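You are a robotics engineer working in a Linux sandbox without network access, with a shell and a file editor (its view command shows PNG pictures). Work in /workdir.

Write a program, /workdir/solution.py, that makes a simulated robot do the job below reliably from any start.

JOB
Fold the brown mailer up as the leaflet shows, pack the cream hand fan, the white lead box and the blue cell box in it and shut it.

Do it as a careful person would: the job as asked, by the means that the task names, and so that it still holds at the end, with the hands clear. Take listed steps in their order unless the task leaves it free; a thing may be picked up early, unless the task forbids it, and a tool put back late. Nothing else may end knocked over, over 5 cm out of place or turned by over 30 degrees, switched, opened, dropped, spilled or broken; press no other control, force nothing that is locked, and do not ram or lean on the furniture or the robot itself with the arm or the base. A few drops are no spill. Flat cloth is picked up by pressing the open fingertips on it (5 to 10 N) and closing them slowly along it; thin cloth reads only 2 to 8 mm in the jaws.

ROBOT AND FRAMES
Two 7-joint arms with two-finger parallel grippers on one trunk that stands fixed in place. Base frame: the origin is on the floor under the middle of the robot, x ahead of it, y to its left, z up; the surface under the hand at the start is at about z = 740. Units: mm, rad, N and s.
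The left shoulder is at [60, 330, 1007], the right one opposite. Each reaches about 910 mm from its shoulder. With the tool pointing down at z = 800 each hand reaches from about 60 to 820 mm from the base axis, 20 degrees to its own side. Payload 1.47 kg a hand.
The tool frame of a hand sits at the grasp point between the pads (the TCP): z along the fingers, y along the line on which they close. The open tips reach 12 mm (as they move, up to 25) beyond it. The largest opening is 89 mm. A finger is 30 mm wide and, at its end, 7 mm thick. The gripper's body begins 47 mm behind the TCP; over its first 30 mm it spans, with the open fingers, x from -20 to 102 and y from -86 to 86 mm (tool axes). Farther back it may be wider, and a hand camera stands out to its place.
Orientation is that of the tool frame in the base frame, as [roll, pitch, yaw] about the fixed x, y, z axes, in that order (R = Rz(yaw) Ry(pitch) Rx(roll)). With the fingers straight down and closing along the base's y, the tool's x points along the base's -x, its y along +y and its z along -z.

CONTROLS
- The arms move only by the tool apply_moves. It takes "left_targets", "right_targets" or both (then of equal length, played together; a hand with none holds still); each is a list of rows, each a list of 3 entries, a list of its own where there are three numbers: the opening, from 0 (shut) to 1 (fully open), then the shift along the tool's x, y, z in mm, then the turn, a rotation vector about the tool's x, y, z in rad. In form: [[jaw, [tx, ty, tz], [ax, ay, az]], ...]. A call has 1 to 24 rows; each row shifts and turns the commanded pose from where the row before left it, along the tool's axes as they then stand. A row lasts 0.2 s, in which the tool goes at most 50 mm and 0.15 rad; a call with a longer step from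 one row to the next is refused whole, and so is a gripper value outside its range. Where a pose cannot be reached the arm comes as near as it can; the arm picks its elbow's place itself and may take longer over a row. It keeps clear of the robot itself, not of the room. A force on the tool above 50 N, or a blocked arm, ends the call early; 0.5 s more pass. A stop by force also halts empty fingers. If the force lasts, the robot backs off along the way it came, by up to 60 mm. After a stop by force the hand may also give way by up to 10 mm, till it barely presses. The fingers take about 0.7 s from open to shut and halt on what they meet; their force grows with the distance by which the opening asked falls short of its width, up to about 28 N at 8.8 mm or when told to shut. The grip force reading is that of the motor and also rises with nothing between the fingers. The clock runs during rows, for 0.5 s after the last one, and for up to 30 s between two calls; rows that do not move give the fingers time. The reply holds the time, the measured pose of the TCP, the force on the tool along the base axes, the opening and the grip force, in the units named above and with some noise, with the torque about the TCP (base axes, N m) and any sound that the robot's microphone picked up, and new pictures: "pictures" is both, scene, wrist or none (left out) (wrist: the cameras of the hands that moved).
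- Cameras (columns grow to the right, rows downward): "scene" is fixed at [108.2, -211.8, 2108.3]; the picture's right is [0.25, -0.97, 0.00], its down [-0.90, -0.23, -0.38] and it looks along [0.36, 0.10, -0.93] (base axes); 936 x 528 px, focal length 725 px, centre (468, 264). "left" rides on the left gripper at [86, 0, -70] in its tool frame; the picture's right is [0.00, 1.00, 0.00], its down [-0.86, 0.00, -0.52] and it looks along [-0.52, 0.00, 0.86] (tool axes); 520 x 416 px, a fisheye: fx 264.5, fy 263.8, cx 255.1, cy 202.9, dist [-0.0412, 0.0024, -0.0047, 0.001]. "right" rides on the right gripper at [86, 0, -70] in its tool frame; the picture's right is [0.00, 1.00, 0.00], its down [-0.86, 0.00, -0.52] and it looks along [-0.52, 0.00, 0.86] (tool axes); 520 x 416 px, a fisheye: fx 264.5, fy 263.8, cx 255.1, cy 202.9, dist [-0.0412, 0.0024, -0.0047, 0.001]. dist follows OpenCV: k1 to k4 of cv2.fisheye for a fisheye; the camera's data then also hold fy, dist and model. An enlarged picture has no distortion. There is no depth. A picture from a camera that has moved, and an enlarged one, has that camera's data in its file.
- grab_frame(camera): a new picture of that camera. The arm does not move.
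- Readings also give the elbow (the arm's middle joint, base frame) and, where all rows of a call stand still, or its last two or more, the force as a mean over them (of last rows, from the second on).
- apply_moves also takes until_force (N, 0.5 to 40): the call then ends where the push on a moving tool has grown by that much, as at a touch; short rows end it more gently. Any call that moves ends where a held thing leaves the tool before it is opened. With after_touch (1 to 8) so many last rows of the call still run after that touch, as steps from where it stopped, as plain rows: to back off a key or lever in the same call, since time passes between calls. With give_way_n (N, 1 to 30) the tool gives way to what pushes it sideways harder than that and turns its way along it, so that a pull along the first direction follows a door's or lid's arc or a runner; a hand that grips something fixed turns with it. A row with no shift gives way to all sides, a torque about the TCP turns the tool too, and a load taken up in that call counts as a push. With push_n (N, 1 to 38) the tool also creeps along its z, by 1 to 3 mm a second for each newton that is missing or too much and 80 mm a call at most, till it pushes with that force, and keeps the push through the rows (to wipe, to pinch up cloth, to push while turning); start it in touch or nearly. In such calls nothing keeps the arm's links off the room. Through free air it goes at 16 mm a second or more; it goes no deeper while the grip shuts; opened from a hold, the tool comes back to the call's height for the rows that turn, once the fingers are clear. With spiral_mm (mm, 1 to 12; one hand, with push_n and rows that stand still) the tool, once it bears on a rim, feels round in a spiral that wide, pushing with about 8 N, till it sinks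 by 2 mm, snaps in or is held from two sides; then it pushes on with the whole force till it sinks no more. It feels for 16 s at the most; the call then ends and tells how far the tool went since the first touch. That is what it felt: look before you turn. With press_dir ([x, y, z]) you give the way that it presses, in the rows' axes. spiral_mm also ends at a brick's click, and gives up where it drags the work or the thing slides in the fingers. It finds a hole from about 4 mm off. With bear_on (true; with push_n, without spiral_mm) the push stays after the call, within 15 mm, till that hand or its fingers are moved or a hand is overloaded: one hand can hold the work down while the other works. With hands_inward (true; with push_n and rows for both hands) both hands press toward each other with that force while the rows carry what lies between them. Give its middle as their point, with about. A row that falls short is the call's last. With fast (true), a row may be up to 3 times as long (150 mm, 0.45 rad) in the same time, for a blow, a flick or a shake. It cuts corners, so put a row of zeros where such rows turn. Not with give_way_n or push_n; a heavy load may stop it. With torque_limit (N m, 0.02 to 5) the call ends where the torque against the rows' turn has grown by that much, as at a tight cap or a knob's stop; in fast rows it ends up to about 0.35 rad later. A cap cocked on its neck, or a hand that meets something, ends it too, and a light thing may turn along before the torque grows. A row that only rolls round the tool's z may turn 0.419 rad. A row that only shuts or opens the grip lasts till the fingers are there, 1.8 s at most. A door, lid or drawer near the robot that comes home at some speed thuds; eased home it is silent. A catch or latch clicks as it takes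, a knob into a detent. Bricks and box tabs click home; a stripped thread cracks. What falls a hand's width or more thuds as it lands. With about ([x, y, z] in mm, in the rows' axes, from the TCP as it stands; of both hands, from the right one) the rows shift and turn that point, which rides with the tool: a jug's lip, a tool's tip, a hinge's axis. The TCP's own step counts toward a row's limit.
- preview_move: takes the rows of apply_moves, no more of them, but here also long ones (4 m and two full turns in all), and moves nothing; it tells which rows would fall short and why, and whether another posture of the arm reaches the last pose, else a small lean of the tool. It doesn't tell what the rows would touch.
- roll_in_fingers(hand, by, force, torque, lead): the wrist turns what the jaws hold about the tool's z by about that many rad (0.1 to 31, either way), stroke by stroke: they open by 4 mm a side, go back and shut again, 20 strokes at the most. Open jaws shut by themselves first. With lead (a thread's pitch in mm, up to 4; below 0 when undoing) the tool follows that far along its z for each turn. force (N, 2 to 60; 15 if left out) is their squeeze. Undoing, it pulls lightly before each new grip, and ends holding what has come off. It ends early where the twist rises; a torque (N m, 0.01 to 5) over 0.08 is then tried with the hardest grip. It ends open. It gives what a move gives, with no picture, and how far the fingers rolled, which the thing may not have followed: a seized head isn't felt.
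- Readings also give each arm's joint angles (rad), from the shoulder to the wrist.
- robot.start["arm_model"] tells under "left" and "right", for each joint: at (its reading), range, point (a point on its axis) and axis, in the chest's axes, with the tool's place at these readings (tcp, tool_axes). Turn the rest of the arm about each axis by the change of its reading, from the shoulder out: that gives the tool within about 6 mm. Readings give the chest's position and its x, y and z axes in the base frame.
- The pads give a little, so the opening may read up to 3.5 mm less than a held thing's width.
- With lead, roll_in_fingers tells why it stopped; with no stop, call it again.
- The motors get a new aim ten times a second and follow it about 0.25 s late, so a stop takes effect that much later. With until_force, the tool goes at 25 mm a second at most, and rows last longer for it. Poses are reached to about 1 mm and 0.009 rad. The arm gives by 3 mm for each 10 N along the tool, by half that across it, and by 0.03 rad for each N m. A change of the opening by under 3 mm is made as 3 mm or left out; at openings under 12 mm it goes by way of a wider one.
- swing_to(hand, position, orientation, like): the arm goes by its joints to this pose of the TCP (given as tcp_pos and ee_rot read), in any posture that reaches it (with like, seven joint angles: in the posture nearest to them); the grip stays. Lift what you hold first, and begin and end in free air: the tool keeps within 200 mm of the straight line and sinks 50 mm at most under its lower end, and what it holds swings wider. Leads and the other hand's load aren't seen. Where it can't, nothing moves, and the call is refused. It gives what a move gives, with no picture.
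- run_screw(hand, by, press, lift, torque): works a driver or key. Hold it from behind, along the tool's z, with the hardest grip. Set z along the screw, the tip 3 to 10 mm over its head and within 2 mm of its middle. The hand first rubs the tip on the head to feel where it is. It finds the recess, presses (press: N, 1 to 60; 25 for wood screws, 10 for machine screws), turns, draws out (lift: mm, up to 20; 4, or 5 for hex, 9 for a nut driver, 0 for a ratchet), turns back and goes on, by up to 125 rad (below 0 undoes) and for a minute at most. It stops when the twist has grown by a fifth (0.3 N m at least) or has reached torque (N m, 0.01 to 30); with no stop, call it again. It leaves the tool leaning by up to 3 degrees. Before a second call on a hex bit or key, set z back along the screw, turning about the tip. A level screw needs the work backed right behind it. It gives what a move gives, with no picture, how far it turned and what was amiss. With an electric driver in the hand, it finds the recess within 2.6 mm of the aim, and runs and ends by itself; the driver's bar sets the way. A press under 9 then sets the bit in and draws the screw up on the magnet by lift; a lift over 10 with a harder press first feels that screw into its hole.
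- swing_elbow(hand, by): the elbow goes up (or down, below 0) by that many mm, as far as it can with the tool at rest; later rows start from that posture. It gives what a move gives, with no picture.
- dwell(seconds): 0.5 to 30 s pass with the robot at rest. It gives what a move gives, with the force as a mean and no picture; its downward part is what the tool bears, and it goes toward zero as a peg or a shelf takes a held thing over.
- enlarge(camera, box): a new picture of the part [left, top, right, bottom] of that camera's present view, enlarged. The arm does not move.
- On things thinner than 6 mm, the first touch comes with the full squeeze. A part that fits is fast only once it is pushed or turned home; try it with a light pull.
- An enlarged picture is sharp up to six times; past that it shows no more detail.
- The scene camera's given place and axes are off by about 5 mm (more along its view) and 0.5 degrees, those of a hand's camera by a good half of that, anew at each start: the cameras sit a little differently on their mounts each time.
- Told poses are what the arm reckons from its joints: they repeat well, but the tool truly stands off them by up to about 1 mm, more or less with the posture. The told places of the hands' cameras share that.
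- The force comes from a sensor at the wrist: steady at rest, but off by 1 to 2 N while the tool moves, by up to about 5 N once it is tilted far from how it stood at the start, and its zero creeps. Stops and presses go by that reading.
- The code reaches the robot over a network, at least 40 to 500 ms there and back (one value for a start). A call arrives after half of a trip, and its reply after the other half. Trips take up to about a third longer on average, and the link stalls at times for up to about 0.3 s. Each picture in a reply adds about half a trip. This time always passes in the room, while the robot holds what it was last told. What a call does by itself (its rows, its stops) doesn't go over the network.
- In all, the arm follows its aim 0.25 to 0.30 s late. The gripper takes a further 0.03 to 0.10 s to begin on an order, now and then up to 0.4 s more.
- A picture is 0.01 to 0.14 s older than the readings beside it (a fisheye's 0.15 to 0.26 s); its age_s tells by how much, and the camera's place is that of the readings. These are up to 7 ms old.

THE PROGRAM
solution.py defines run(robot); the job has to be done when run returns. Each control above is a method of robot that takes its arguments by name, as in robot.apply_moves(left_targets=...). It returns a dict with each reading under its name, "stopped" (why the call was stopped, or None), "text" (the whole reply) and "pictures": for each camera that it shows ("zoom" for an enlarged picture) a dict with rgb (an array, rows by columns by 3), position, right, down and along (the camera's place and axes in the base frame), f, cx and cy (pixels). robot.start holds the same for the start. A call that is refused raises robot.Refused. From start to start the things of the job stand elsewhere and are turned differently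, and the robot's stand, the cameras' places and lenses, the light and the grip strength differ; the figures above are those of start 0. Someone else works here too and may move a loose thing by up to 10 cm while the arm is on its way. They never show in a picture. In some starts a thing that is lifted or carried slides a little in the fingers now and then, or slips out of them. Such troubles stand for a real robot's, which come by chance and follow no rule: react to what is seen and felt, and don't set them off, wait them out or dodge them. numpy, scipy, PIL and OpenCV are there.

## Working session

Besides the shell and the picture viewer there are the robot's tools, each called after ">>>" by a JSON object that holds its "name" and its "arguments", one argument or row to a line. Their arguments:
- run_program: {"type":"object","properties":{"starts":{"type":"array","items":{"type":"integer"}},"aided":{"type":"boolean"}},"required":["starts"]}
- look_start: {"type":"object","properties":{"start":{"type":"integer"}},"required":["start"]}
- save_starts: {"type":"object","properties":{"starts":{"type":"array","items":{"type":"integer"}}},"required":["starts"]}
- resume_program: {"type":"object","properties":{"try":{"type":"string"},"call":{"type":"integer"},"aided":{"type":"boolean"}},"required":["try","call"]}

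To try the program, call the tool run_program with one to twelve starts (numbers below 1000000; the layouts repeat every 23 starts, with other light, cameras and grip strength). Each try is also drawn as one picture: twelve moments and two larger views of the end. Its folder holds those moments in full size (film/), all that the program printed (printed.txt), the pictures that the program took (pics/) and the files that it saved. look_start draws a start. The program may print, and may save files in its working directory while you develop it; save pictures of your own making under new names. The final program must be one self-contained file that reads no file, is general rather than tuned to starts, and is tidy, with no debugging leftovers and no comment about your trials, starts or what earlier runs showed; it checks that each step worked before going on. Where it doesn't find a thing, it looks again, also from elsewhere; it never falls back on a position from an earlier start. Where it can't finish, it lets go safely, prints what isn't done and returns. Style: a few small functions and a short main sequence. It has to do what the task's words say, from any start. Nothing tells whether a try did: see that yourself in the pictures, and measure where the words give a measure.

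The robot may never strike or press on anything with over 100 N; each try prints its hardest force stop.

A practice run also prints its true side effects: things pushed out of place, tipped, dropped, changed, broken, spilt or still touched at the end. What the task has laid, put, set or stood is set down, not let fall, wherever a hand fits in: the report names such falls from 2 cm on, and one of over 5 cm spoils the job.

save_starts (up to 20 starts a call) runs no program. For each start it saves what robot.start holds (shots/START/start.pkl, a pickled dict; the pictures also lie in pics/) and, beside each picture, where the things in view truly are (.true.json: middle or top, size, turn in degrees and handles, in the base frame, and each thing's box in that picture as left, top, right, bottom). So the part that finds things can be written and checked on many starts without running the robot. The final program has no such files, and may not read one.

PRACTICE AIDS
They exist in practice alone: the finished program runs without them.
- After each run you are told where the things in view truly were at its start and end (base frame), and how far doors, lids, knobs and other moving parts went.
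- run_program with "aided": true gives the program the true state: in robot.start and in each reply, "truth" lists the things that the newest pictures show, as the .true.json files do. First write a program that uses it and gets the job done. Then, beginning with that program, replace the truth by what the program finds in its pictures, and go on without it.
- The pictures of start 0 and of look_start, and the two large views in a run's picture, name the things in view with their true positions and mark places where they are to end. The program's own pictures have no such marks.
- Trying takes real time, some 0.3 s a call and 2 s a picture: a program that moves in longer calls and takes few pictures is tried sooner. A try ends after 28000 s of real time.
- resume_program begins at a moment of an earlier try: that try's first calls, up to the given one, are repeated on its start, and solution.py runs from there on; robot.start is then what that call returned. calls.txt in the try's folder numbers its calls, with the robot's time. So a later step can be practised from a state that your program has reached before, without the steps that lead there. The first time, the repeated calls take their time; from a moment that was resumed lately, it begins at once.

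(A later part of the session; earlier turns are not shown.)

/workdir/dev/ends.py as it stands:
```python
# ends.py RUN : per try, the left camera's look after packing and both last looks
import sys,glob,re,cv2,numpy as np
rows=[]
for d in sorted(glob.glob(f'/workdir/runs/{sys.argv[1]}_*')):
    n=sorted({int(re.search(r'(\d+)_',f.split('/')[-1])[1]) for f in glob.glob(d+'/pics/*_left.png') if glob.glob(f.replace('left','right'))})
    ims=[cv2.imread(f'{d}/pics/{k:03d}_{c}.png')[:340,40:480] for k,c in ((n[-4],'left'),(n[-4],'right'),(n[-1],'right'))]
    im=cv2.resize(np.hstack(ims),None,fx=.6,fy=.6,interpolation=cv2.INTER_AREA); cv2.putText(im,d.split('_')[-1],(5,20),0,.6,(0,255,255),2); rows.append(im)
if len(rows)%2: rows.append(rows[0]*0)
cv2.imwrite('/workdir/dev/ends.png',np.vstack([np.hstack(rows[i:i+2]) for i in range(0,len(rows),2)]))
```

>>> {"name": "run_program", "arguments": {
  "starts": [2308,2309,2311,2312,2314,2315]
}}

```text
start 2308: the program ran to its end; ended at 585 s after 264 calls; force stops 0; side effects: none; picture: runs/098_start2308/film.png
truly, at the start (base frame, mm): brown mailer middle [519.0, -93.0, 741.0], turned -119.0 degrees; cream hand fan middle [526.0, 274.0, 761.0], turned -70.0 degrees; brown mailer inside top [523.0, -95.0, 743.0], turned -119.0 degrees; white lead box middle [515.0, -429.0, 750.0], turned -136.0 degrees; blue cell box middle [635.0, -452.0, 751.0], turned -173.0 degrees; brown mailer right inner wall middle [409.0, -291.0, 741.0], turned to 0.0 degrees (shut 90.0, open 0.0); brown mailer right back ear middle [542.0, -277.0, 741.0], turned to 0.0 degrees (shut 90.0, open 0.0); brown mailer right wall top middle [427.0, -259.0, 741.0], turned to 0.0 degrees (shut 90.0, open 0.0); brown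 mailer right lid wing middle [648.0, -317.0, 741.0], turned to 0.0 degrees (shut 90.0, open 0.0); brown mailer right outer wall middle [445.0, -226.0, 741.0], turned to 0.0 degrees (shut 90.0, open 0.0); brown mailer front wall middle [423.0, -39.0, 741.0], turned to 0.0 degrees (shut 90.0, open 0.0); brown mailer left front ear middle [497.0, 91.0, 741.0], turned to -0.0 degrees (shut 90.0, open 0.0); brown mailer right front ear middle [351.0, -170.0, 741.0], turned to -0.0 degrees (shut 90.0, open 0.0); brown mailer left outer wall middle [594.0, 40.0, 741.0], turned to 0.0 degrees (shut 90.0, open 0.0); brown mailer left wall top middle [612.0, 73.0, 741.0], turned to 0.0 degrees (shut 90.0, open 0.0); brown mailer back wall middle [616.0, -147.0, 741.0], turned to -0.0 degrees (shut 90.0, open 0.0)
truly, at the end (base frame, mm): brown mailer middle [456.0, 5.0, 741.0], turned -89.0 degrees; brown mailer left wall top middle [454.0, 120.0, 810.0], turned to 87.1 degrees (shut 90.0, open 0.0); brown mailer right wall top middle [458.0, -110.0, 810.0], turned to 85.1 degrees (shut 90.0, open 0.0); brown mailer left outer wall middle [454.0, 123.0, 776.0], turned to 89.6 degrees (shut 90.0, open 0.0); brown mailer right outer wall middle [458.0, -114.0, 776.0], turned to 89.6 degrees (shut 90.0, open 0.0); brown mailer right lid wing middle [456.0, -100.0, 781.0], turned to 95.6 degrees (shut 90.0, open 0.0); brown mailer left lid wing middle [453.0, 106.0, 782.0], turned to 102.7 degrees (shut 90.0, open 0.0); brown mailer left inner wall middle [454.0, 116.0, 776.0], turned to 92.3 degrees (shut 90.0, open 0.0); brown mailer right inner wall middle [458.0, -106.0, 777.0], turned to 94.3 degrees (shut 90.0, open 0.0); brown mailer lid middle [456.0, 5.0, 807.0],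 turned to 90.7 degrees (shut 90.0, open 0.0); brown mailer front wall middle [379.0, 4.0, 775.0], turned to 89.1 degrees (shut 90.0, open 0.0); brown mailer tuck flap middle [382.0, 4.0, 774.0], turned to 89.0 degrees (shut 90.0, open 0.0); brown mailer back wall middle [532.0, 6.0, 776.0], turned to 91.1 degrees (shut 90.0, open 0.0)
truly, parts that move: brown mailer right inner wall turns from 90 (shut) to 0 (open) degrees: 0 at the start, 0 to 108.7 on the way, 94.3 at the end; brown mailer right back ear turns from 90 (shut) to 0 (open) degrees: 0 at the start, -76.3 to 165.9 on the way, 89.7 at the end; brown mailer right wall top turns from 90 (shut) to 0 (open) degrees: 0 at the start, 0 to 98.8 on the way, 85.1 at the end; brown mailer right lid wing turns from 90 (shut) to 0 (open) degrees: 0 at the start, -0.1 to 172 on the way, 95.6 at the end; brown mailer right outer wall turns from 90 (shut) to 0 (open) degrees: 0 at the start, -0.1 to 90.2 on the way, 89.6 at the end; brown mailer front wall turns from 90 (shut) to 0 (open) degrees: 0 at the start, 0 to 143.5 on the way, 89.1 at the end; brown mailer left front ear turns from 90 (shut) to 0 (open) degrees: -0 at the start, -17.9 to 158.8 on the way, 89.6 at the end; brown mailer right front ear turns from 90 (shut) to 0 (open) degrees: -0 at the start, -17.9 to 157.4 on the way, 89.6 at the end

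start 2309: the program ran to its end; ended at 615 s after 284 calls; force stops 0; side effects: none; picture: runs/098_start2309/film.png
truly, at the start (base frame, mm): brown mailer middle [416.0, 52.0, 741.0], turned -85.0 degrees; cream hand fan middle [602.0, 395.0, 761.0], turned -81.0 degrees; brown mailer inside top [420.0, 52.0, 743.0], turned -85.0 degrees; white lead box middle [567.0, -196.0, 750.0], turned -133.0 degrees; blue cell box middle [682.0, -169.0, 751.0], turned -70.0 degrees; brown mailer left outer wall middle [401.0, 204.0, 741.0], turned to 0.0 degrees (shut 90.0, open 0.0); brown mailer left wall top middle [398.0, 241.0, 741.0], turned to 0.0 degrees (shut 90.0, open 0.0); brown mailer left back ear middle [510.0, 212.0, 741.0], turned to 0.0 degrees (shut 90.0, open 0.0); brown mailer left inner wall middle [394.0, 278.0, 741.0], turned to 0.0 degrees (shut 90.0, open 0.0); brown mailer back wall middle [526.0, 63.0, 741.0], turned to -0.0 degrees (shut 90.0, open 0.0); brown mailer left front ear middle [293.0, 191.0, 741.0], turned to -0.0 degrees (shut 90.0, open 0.0); brown mailer front wall middle [306.0, 41.0, 741.0], turned to 0.0 degrees (shut 90.0, open 0.0); brown mailer left lid wing middle [624.0, 205.0, 741.0], turned to 0.0 degrees (shut 90.0, open 0.0); brown mailer lid middle [634.0, 73.0, 741.0], turned to -0.0 degrees (shut 90.0, open 0.0); brown mailer right outer wall middle [430.0, -100.0, 741.0], turned to 0.0 degrees (shut 90.0, open 0.0); brown mailer right back ear middle [539.0, -87.0, 741.0], turned to 0.0 degrees (shut 90.0, open 0.0)
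truly, at the end (base frame, mm): brown mailer middle [445.0, 5.0, 741.0], turned -88.0 degrees; brown mailer left wall top middle [441.0, 121.0, 810.0], turned to 86.8 degrees (shut 90.0, open 0.0); brown mailer right wall top middle [449.0, -110.0, 810.0], turned to 86.6 degrees (shut 90.0, open 0.0); brown mailer left outer wall middle [441.0, 124.0, 776.0], turned to 89.6 degrees (shut 90.0, open 0.0); brown mailer right outer wall middle [449.0, -113.0, 776.0], turned to 89.6 degrees (shut 90.0, open 0.0); brown mailer left lid wing middle [440.0, 108.0, 782.0], turned to 100.3 degrees (shut 90.0, open 0.0); brown mailer right lid wing middle [447.0, -97.0, 782.0], turned to 101.1 degrees (shut 90.0, open 0.0); brown mailer left inner wall middle [441.0, 117.0, 776.0], turned to 92.6 degrees (shut 90.0, open 0.0); brown mailer right inner wall middle [449.0, -106.0, 776.0], turned to 92.8 degrees (shut 90.0, open 0.0); brown mailer lid middle [445.0, 5.0, 808.0], turned to 90.4 degrees (shut 90.0, open 0.0); brown mailer tuck flap middle [371.0, 3.0, 775.0], turned to 89.3 degrees (shut 90.0, open 0.0); brown mailer front wall middle [368.0, 3.0, 775.0], turned to 89.2 degrees (shut 90.0, open 0.0); brown mailer back wall middle [521.0, 8.0, 776.0], turned to 91.0 degrees (shut 90.0, open 0.0)
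truly, parts that move: brown mailer left outer wall turns from 90 (shut) to 0 (open) degrees: 0 at the start, -0.1 to 90.2 on the way, 89.6 at the end; brown mailer left wall top turns from 90 (shut) to 0 (open) degrees: 0 at the start, 0 to 99.1 on the way, 86.8 at the end; brown mailer left back ear turns from 90 (shut) to 0 (open) degrees: 0 at the start, -74.7 to 156.7 on the way, 89.7 at the end; brown mailer left inner wall turns from 90 (shut) to 0 (open) degrees: 0 at the start, 0 to 108.9 on the way, 92.6 at the end; brown mailer back wall turns from 90 (shut) to 0 (open) degrees: -0 at the start, -0 to 161.2 on the way, 91 at the end; brown mailer left front ear turns from 90 (shut) to 0 (open) degrees: -0 at the start, -16.9 to 159.5 on the way, 89.6 at the end; brown mailer front wall turns from 90 (shut) to 0 (open) degrees: 0 at the start, 0 to 143 on the way, 89.2 at the end; brown mailer left lid wing turns from 90 (shut) to 0 (open) degrees: 0 at the start, -0.6 to 172 on the way, 100.3 at the end

start 2311: the program ran to its end; ended at 733 s after 314 calls; force stops 0; side effects: none; picture: runs/098_start2311/film.png
truly, at the start (base frame, mm): brown mailer middle [477.0, -23.0, 741.0], turned -93.0 degrees; cream hand fan middle [625.0, 345.0, 761.0], turned -114.0 degrees; brown mailer inside top [481.0, -23.0, 743.0], turned -93.0 degrees; white lead box middle [497.0, -381.0, 750.0], turned 171.0 degrees; blue cell box middle [651.0, -290.0, 751.0], turned 18.0 degrees; brown mailer left back ear middle [594.0, 121.0, 741.0], turned to 0.0 degrees (shut 90.0, open 0.0); brown mailer left inner wall middle [489.0, 204.0, 741.0], turned to 0.0 degrees (shut 90.0, open 0.0); brown mailer left wall top middle [487.0, 167.0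, 741.0], turned to 0.0 degrees (shut 90.0, open 0.0); brown mailer right wall top middle [467.0, -212.0, 741.0], turned to 0.0 degrees (shut 90.0, open 0.0); brown mailer right inner wall middle [465.0, -249.0, 741.0], turned to 0.0 degrees (shut 90.0, open 0.0); brown mailer right outer wall middle [469.0, -175.0, 741.0], turned to 0.0 degrees (shut 90.0, open 0.0); brown mailer left outer wall middle [485.0, 130.0, 741.0], turned to 0.0 degrees (shut 90.0, open 0.0); brown mailer left lid wing middle [706.0, 98.0, 741.0], turned to 0.0 degrees (shut 90.0, open 0.0); brown mailer right back ear middle [578.0, -178.0, 741.0], turned to 0.0 degrees (shut 90.0, open 0.0); brown mailer right front ear middle [360.0, -167.0, 741.0], turned to -0.0 degrees (shut 90.0, open 0.0); brown mailer back wall middle [588.0, -29.0, 741.0], turned to -0.0 degrees (shut 90.0, open 0.0)
truly, at the end (base frame, mm): brown mailer middle [455.0, 3.0, 741.0], turned -88.0 degrees; brown mailer right wall top middle [460.0, -112.0, 810.0], turned to 86.5 degrees (shut 90.0, open 0.0); brown mailer left wall top middle [451.0, 118.0, 810.0], turned to 86.5 degrees (shut 90.0, open 0.0); brown mailer right outer wall middle [460.0, -116.0, 776.0], turned to 89.6 degrees (shut 90.0, open 0.0); brown mailer right lid wing middle [458.0, -101.0, 782.0], turned to 96.4 degrees (shut 90.0, open 0.0); brown mailer left outer wall middle [451.0, 121.0, 776.0], turned to 89.6 degrees (shut 90.0, open 0.0); brown mailer left lid wing middle [450.0, 106.0, 782.0], turned to 99.0 degrees (shut 90.0, open 0.0); brown mailer right inner wall middle [460.0, -108.0, 776.0], turned to 92.9 degrees (shut 90.0, open 0.0); brown mailer left inner wall middle [451.0, 114.0, 776.0], turned to 92.8 degrees (shut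 90.0, open 0.0); brown mailer lid middle [456.0, 3.0, 808.0], turned to 90.4 degrees (shut 90.0, open 0.0); brown mailer tuck flap middle [381.0, 0.0, 775.0], turned to 89.3 degrees (shut 90.0, open 0.0); brown mailer front wall middle [378.0, 0.0, 775.0], turned to 89.2 degrees (shut 90.0, open 0.0); brown mailer back wall middle [531.0, 6.0, 776.0], turned to 90.9 degrees (shut 90.0, open 0.0)
truly, parts that move: brown mailer left back ear turns from 90 (shut) to 0 (open) degrees: 0 at the start, -75.3 to 157.3 on the way, 89.7 at the end; brown mailer left inner wall turns from 90 (shut) to 0 (open) degrees: 0 at the start, 0 to 107.5 on the way, 92.8 at the end; brown mailer left wall top turns from 90 (shut) to 0 (open) degrees: 0 at the start, 0 to 99 on the way, 86.5 at the end; brown mailer right wall top turns from 90 (shut) to 0 (open) degrees: 0 at the start, 0 to 98.8 on the way, 86.5 at the end; brown mailer right inner wall turns from 90 (shut) to 0 (open) degrees: 0 at the start, 0 to 107.6 on the way, 92.9 at the end; brown mailer right outer wall turns from 90 (shut) to 0 (open) degrees: 0 at the start, -0.2 to 90.2 on the way, 89.6 at the end; brown mailer left outer wall turns from 90 (shut) to 0 (open) degrees: 0 at the start, -0.1 to 90.1 on the way, 89.6 at the end; brown mailer left lid wing turns from 90 (shut) to 0 (open) degrees: 0 at the start, 0 to 172 on the way, 99 at the end

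start 2312: the program ran to its end; ended at 590 s after 272 calls; force stops 0; side effects: none; picture: runs/098_start2312/film.png
truly, at the start (base frame, mm): brown mailer middle [484.0, 29.0, 741.0], turned -114.0 degrees; cream hand fan middle [530.0, 337.0, 761.0], turned -97.0 degrees; brown mailer inside top [488.0, 27.0, 743.0], turned -114.0 degrees; white lead box middle [371.0, -357.0, 750.0], turned 51.0 degrees; blue cell box middle [511.0, -378.0, 751.0], turned 177.0 degrees; brown mailer left front ear middle [446.0, 211.0, 741.0], turned to -0.0 degrees (shut 90.0, open 0.0); brown mailer right inner wall middle [390.0, -178.0, 741.0], turned to 0.0 degrees (shut 90.0, open 0.0); brown mailer front wall middle [383.0, 74.0, 741.0], turned to 0.0 degrees (shut 90.0, open 0.0); brown mailer right wall top middle [406.0, -144.0, 741.0], turned to 0.0 degrees (shut 90.0, open 0.0); brown mailer left outer wall middle [547.0, 168.0, 741.0], turned to 0.0 degrees (shut 90.0, open 0.0); brown mailer right back ear middle [522.0, -153.0, 741.0], turned to 0.0 degrees (shut 90.0, open 0.0); brown mailer right outer wall middle [421.0, -110.0, 741.0], turned to 0.0 degrees (shut 90.0, open 0.0); brown mailer left wall top middle [562.0, 202.0, 741.0], turned to 0.0 degrees (shut 90.0, open 0.0); brown mailer left inner wall middle [577.0, 236.0, 741.0], turned to 0.0 degrees (shut 90.0, open 0.0); brown mailer right lid wing middle [631.0, -183.0, 741.0], turned to 0.0 degrees (shut 90.0, open 0.0); brown mailer left back ear middle [645.0, 121.0, 741.0], turned to 0.0 degrees (shut 90.0, open 0.0)
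truly, at the end (base frame, mm): brown mailer middle [448.0, 5.0, 741.0], turned -89.0 degrees; brown mailer left wall top middle [445.0, 120.0, 810.0], turned to 86.9 degrees (shut 90.0, open 0.0); brown mailer right wall top middle [451.0, -110.0, 810.0], turned to 86.0 degrees (shut 90.0, open 0.0); brown mailer right lid wing middle [449.0, -100.0, 782.0], turned to 94.2 degrees (shut 90.0, open 0.0); brown mailer left outer wall middle [445.0, 123.0, 776.0], turned to 89.6 degrees (shut 90.0, open 0.0); brown mailer right outer wall middle [451.0, -114.0, 776.0], turned to 89.6 degrees (shut 90.0, open 0.0); brown mailer left lid wing middle [444.0, 108.0, 782.0], turned to 97.5 degrees (shut 90.0, open 0.0); brown mailer left inner wall middle [445.0, 116.0, 776.0], turned to 92.4 degrees (shut 90.0, open 0.0); brown mailer right inner wall middle [451.0, -107.0, 776.0], turned to 93.4 degrees (shut 90.0, open 0.0); brown mailer lid middle [448.0, 5.0, 808.0], turned to 90.1 degrees (shut 90.0, open 0.0); brown mailer tuck flap middle [374.0, 3.0, 776.0], turned to 89.6 degrees (shut 90.0, open 0.0); brown mailer front wall middle [371.0, 3.0, 775.0], turned to 89.2 degrees (shut 90.0, open 0.0); brown mailer back wall middle [524.0, 7.0, 776.0], turned to 91.0 degrees (shut 90.0, open 0.0)
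truly, parts that move: brown mailer left front ear turns from 90 (shut) to 0 (open) degrees: -0 at the start, -16.8 to 159.5 on the way, 89.6 at the end; brown mailer right inner wall turns from 90 (shut) to 0 (open) degrees: 0 at the start, 0 to 108.8 on the way, 93.4 at the end; brown mailer front wall turns from 90 (shut) to 0 (open) degrees: 0 at the start, 0 to 142.9 on the way, 89.2 at the end; brown mailer right wall top turns from 90 (shut) to 0 (open) degrees: 0 at the start, 0 to 98.3 on the way, 86 at the end; brown mailer left outer wall turns from 90 (shut) to 0 (open) degrees: 0 at the start, -0.1 to 90.2 on the way, 89.6 at the end; brown mailer right back ear turns from 90 (shut) to 0 (open) degrees: 0 at the start, -75.1 to 165.9 on the way, 89.7 at the end; brown mailer right outer wall turns from 90 (shut) to 0 (open) degrees: 0 at the start, -0.1 to 89.9 on the way, 89.6 at the end; brown mailer left wall top turns from 90 (shut) to 0 (open) degrees: 0 at the start, 0 to 99 on the way, 86.9 at the end

start 2314: the program ran to its end; ended at 621 s after 284 calls; force stops 0; side effects: none; picture: runs/098_start2314/film.png
truly, at the start (base frame, mm): brown mailer middle [525.0, 75.0, 741.0], turned -99.0 degrees; cream hand fan middle [598.0, 381.0, 761.0], turned -110.0 degrees; brown mailer inside top [529.0, 74.0, 743.0], turned -99.0 degrees; white lead box middle [481.0, -382.0, 750.0], turned 59.0 degrees; blue cell box middle [460.0, -279.0, 751.0], turned -57.0 degrees; brown mailer right inner wall middle [491.0, -149.0, 741.0], turned to 0.0 degrees (shut 90.0, open 0.0); brown mailer right wall top middle [497.0, -113.0, 741.0], turned to 0.0 degrees (shut 90.0, open 0.0); brown mailer front wall middle [416.0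, 91.0, 741.0], turned to 0.0 degrees (shut 90.0, open 0.0); brown mailer left front ear middle [440.0, 239.0, 741.0], turned to -0.0 degrees (shut 90.0, open 0.0); brown mailer right front ear middle [395.0, -57.0, 741.0], turned to -0.0 degrees (shut 90.0, open 0.0); brown mailer right outer wall middle [503.0, -76.0, 741.0], turned to 0.0 degrees (shut 90.0, open 0.0); brown mailer left outer wall middle [548.0, 226.0, 741.0], turned to 0.0 degrees (shut 90.0, open 0.0); brown mailer left wall top middle [554.0, 263.0, 741.0], turned to 0.0 degrees (shut 90.0, open 0.0); brown mailer right back ear middle [611.0, -90.0, 741.0], turned to 0.0 degrees (shut 90.0, open 0.0); brown mailer left inner wall middle [559.0, 299.0, 741.0], turned to 0.0 degrees (shut 90.0, open 0.0); brown mailer back wall middle [635.0, 58.0, 741.0], turned to -0.0 degrees (shut 90.0, open 0.0)
truly, at the end (base frame, mm): brown mailer left wall top middle [451.0, 122.0, 810.0], turned to 87.0 degrees (shut 90.0, open 0.0); brown mailer right wall top middle [456.0, -108.0, 810.0], turned to 86.6 degrees (shut 90.0, open 0.0); brown mailer left lid wing middle [450.0, 108.0, 785.0], turned to 103.0 degrees (shut 90.0, open 0.0); brown mailer left outer wall middle [450.0, 126.0, 776.0], turned to 89.6 degrees (shut 90.0, open 0.0); brown mailer right lid wing middle [454.0, -97.0, 784.0], turned to 95.6 degrees (shut 90.0, open 0.0); brown mailer right outer wall middle [456.0, -111.0, 776.0], turned to 89.6 degrees (shut 90.0, open 0.0); brown mailer left inner wall middle [451.0, 119.0, 776.0], turned to 92.4 degrees (shut 90.0, open 0.0); brown mailer right inner wall middle [456.0, -104.0, 776.0], turned to 92.8 degrees (shut 90.0, open 0.0); brown mailer lid middle [454.0, 7.0, 810.0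], turned to 89.3 degrees (shut 90.0, open 0.0); brown mailer tuck flap middle [380.0, 6.0, 780.0], turned to 90.3 degrees (shut 90.0, open 0.0); brown mailer front wall middle [376.0, 6.0, 775.0], turned to 89.3 degrees (shut 90.0, open 0.0); brown mailer back wall middle [530.0, 9.0, 776.0], turned to 90.2 degrees (shut 90.0, open 0.0)
truly, parts that move: brown mailer right inner wall turns from 90 (shut) to 0 (open) degrees: 0 at the start, 0 to 108.2 on the way, 92.8 at the end; brown mailer right wall top turns from 90 (shut) to 0 (open) degrees: 0 at the start, 0 to 98.8 on the way, 86.6 at the end; brown mailer front wall turns from 90 (shut) to 0 (open) degrees: 0 at the start, 0 to 142.6 on the way, 89.3 at the end; brown mailer left front ear turns from 90 (shut) to 0 (open) degrees: -0 at the start, -15.8 to 158.2 on the way, 89.6 at the end; brown mailer right front ear turns from 90 (shut) to 0 (open) degrees: -0 at the start, -15.8 to 158 on the way, 89.6 at the end; brown mailer right outer wall turns from 90 (shut) to 0 (open) degrees: 0 at the start, -0.1 to 90.1 on the way, 89.6 at the end; brown mailer left outer wall turns from 90 (shut) to 0 (open) degrees: 0 at the start, -0.1 to 90.2 on the way, 89.6 at the end; brown mailer left wall top turns from 90 (shut) to 0 (open) degrees: 0 at the start, 0 to 99.1 on the way, 87 at the end

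start 2315: the program ran to its end; ended at 599 s after 263 calls; force stops 0; side effects: none; picture: runs/098_start2315/film.png
truly, at the start (base frame, mm): brown mailer middle [504.0, 82.0, 741.0], turned -60.0 degrees; cream hand fan middle [625.0, 415.0, 761.0], turned -80.0 degrees; brown mailer inside top [507.0, 84.0, 743.0], turned -60.0 degrees; white lead box middle [623.0, -355.0, 750.0], turned 81.0 degrees; blue cell box middle [631.0, -221.0, 751.0], turned 114.0 degrees; brown mailer left outer wall middle [426.0, 214.0, 741.0], turned to 0.0 degrees (shut 90.0, open 0.0); brown mailer left wall top middle [407.0, 246.0, 741.0], turned to 0.0 degrees (shut 90.0, open 0.0); brown mailer left back ear middle [522.0, 267.0, 741.0], turned to 0.0 degrees (shut 90.0, open 0.0); brown mailer left inner wall middle [389.0, 278.0, 741.0], turned to 0.0 degrees (shut 90.0, open 0.0); brown mailer left front ear middle [334.0, 156.0, 741.0], turned to -0.0 degrees (shut 90.0, open 0.0); brown mailer back wall middle [599.0, 138.0, 741.0], turned to -0.0 degrees (shut 90.0, open 0.0); brown mailer left lid wing middle [627.0, 309.0, 741.0], turned to 0.0 degrees (shut 90.0, open 0.0); brown mailer front wall middle [409.0, 26.0, 741.0], turned to 0.0 degrees (shut 90.0, open 0.0); brown mailer right front ear middle [486.0, -102.0, 741.0], turned to -0.0 degrees (shut 90.0, open 0.0); brown mailer lid middle [693.0, 194.0, 741.0], turned to -0.0 degrees (shut 90.0, open 0.0); brown mailer right outer wall middle [581.0, -49.0, 741.0], turned to 0.0 degrees (shut 90.0, open 0.0)
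truly, at the end (base frame, mm): brown mailer middle [448.0, 2.0, 741.0], turned -89.0 degrees; brown mailer right wall top middle [449.0, -113.0, 810.0], turned to 86.4 degrees (shut 90.0, open 0.0); brown mailer left wall top middle [447.0, 117.0, 810.0], turned to 87.7 degrees (shut 90.0, open 0.0); brown mailer right outer wall middle [449.0, -116.0, 776.0], turned to 89.6 degrees (shut 90.0, open 0.0); brown mailer left outer wall middle [447.0, 121.0, 776.0], turned to 89.6 degrees (shut 90.0, open 0.0); brown mailer right lid wing middle [448.0, -103.0, 782.0], turned to 95.3 degrees (shut 90.0, open 0.0); brown mailer left lid wing middle [445.0, 105.0, 782.0], turned to 99.4 degrees (shut 90.0, open 0.0); brown mailer right inner wall middle [449.0, -109.0, 776.0], turned to 93.0 degrees (shut 90.0, open 0.0); brown mailer left inner wall middle [447.0, 113.0, 776.0], turned to 91.6 degrees (shut 90.0, open 0.0); brown mailer lid middle [448.0, 2.0, 808.0], turned to 90.2 degrees (shut 90.0, open 0.0); brown mailer front wall middle [371.0, 1.0, 775.0], turned to 89.2 degrees (shut 90.0, open 0.0); brown mailer back wall middle [524.0, 3.0, 776.0], turned to 91.1 degrees (shut 90.0, open 0.0)
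truly, parts that move: brown mailer left outer wall turns from 90 (shut) to 0 (open) degrees: 0 at the start, -0.1 to 90.1 on the way, 89.6 at the end; brown mailer left wall top turns from 90 (shut) to 0 (open) degrees: 0 at the start, 0 to 99.1 on the way, 87.7 at the end; brown mailer left back ear turns from 90 (shut) to 0 (open) degrees: 0 at the start, -74.8 to 157.6 on the way, 89.7 at the end; brown mailer left inner wall turns from 90 (shut) to 0 (open) degrees: 0 at the start, 0 to 105.2 on the way, 91.6 at the end; brown mailer left front ear turns from 90 (shut) to 0 (open) degrees: -0 at the start, -16.3 to 158.2 on the way, 89.6 at the end; brown mailer back wall turns from 90 (shut) to 0 (open) degrees: -0 at the start, -0.4 to 161.2 on the way, 91.1 at the end; brown mailer left lid wing turns from 90 (shut) to 0 (open) degrees: 0 at the start, -0.8 to 172 on the way, 99.4 at the end; brown mailer front wall turns from 90 (shut) to 0 (open) degrees: 0 at the start, 0 to 142.7 on the way, 89.2 at the end
```

```bash
cd /workdir; for d in runs/098_*; do echo "$d: $(cat $d/printed.txt | head -5)"; done; python3 dev/ends.py 098
```

```text
runs/098_start2308: 
runs/098_start2309: 
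runs/098_start2311: 
runs/098_start2312: 
runs/098_start2314: 
runs/098_start2315: 
```

View /workdir/dev/ends.png

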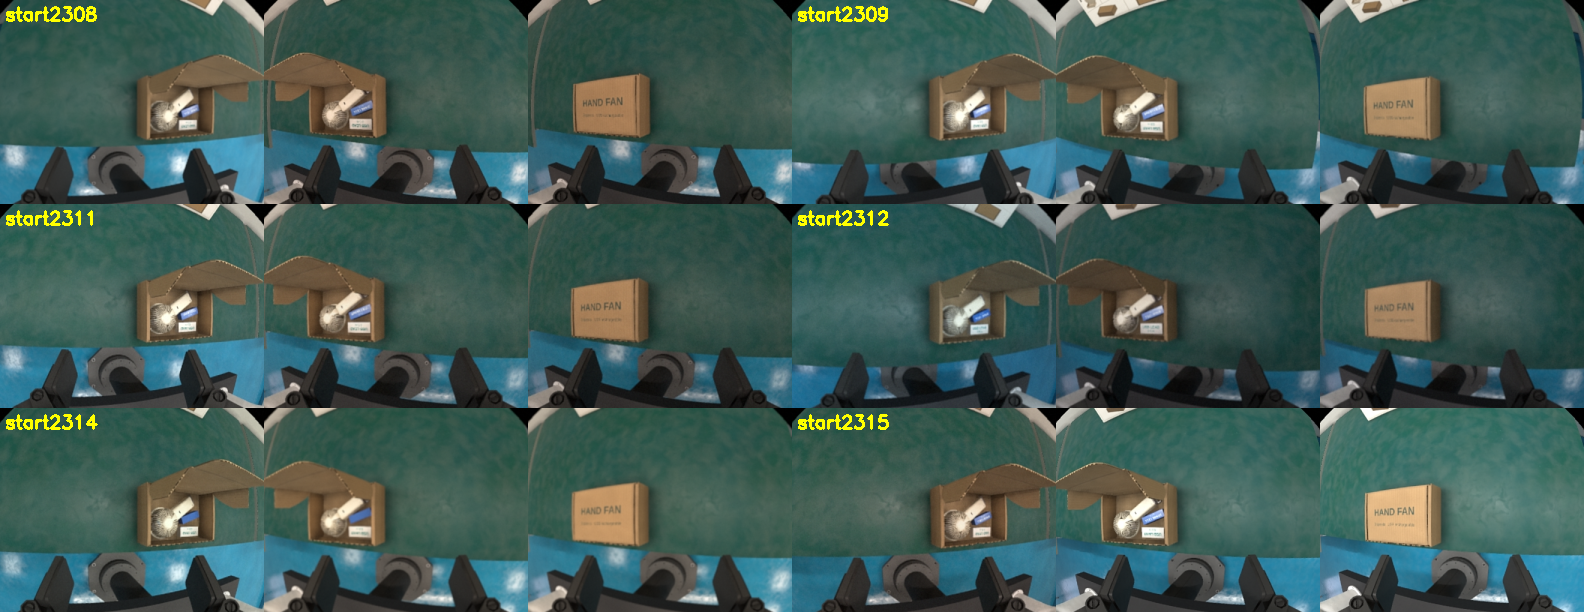

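```bash
cd /workdir; tail -12 runs/098_start2314/calls.txt | cut -c1-260; echo; tail -12 runs/098_start2312/calls.txt | cut -c1-260; ls runs/098_start2314/film; grep -h "lid top" runs/*/log.txt | sort -k3 -n | awk '{print $3}' | tr '\n' ' '
```

```text
273 601.6 s apply_moves
274 602.5 s swing_elbow
275 603.4 s swing_elbow
276 604.8 s apply_moves
277 609.2 s apply_moves
278 611.9 s apply_moves
279 612.9 s apply_moves
280 614.1 s apply_moves
281 617.3 s apply_moves
282 618.4 s swing_elbow
283 619.3 s swing_elbow
284 620.7 s apply_moves

261 571.2 s apply_moves
262 572.2 s swing_elbow
263 573.3 s swing_elbow
264 575.5 s apply_moves
265 579.4 s apply_moves
266 581.8 s apply_moves
267 582.8 s apply_moves
268 584.0 s apply_moves
269 587.0 s apply_moves
270 587.9 s swing_elbow
271 588.8 s swing_elbow
272 590.2 s apply_moves
00_0s.png
01_24s.png
02_55s.png
03_78s.png
04_104s.png
05_146s.png
06_186s.png
07_262s.png
08_333s.png
09_411s.png
10_568s.png
11_621s.png
-1.58 -0.775 -0.675 -0.675 -0.575 -0.475 -0.375 -0.275 -0.275 -0.275 -0.275 -0.275 -0.175 -0.0751 -0.0751 -0.0751 0.0249 0.125 0.125 0.125 0.125 0.425 0.425 0.625 0.725 4.32 4.42 4.42 4.52 
```

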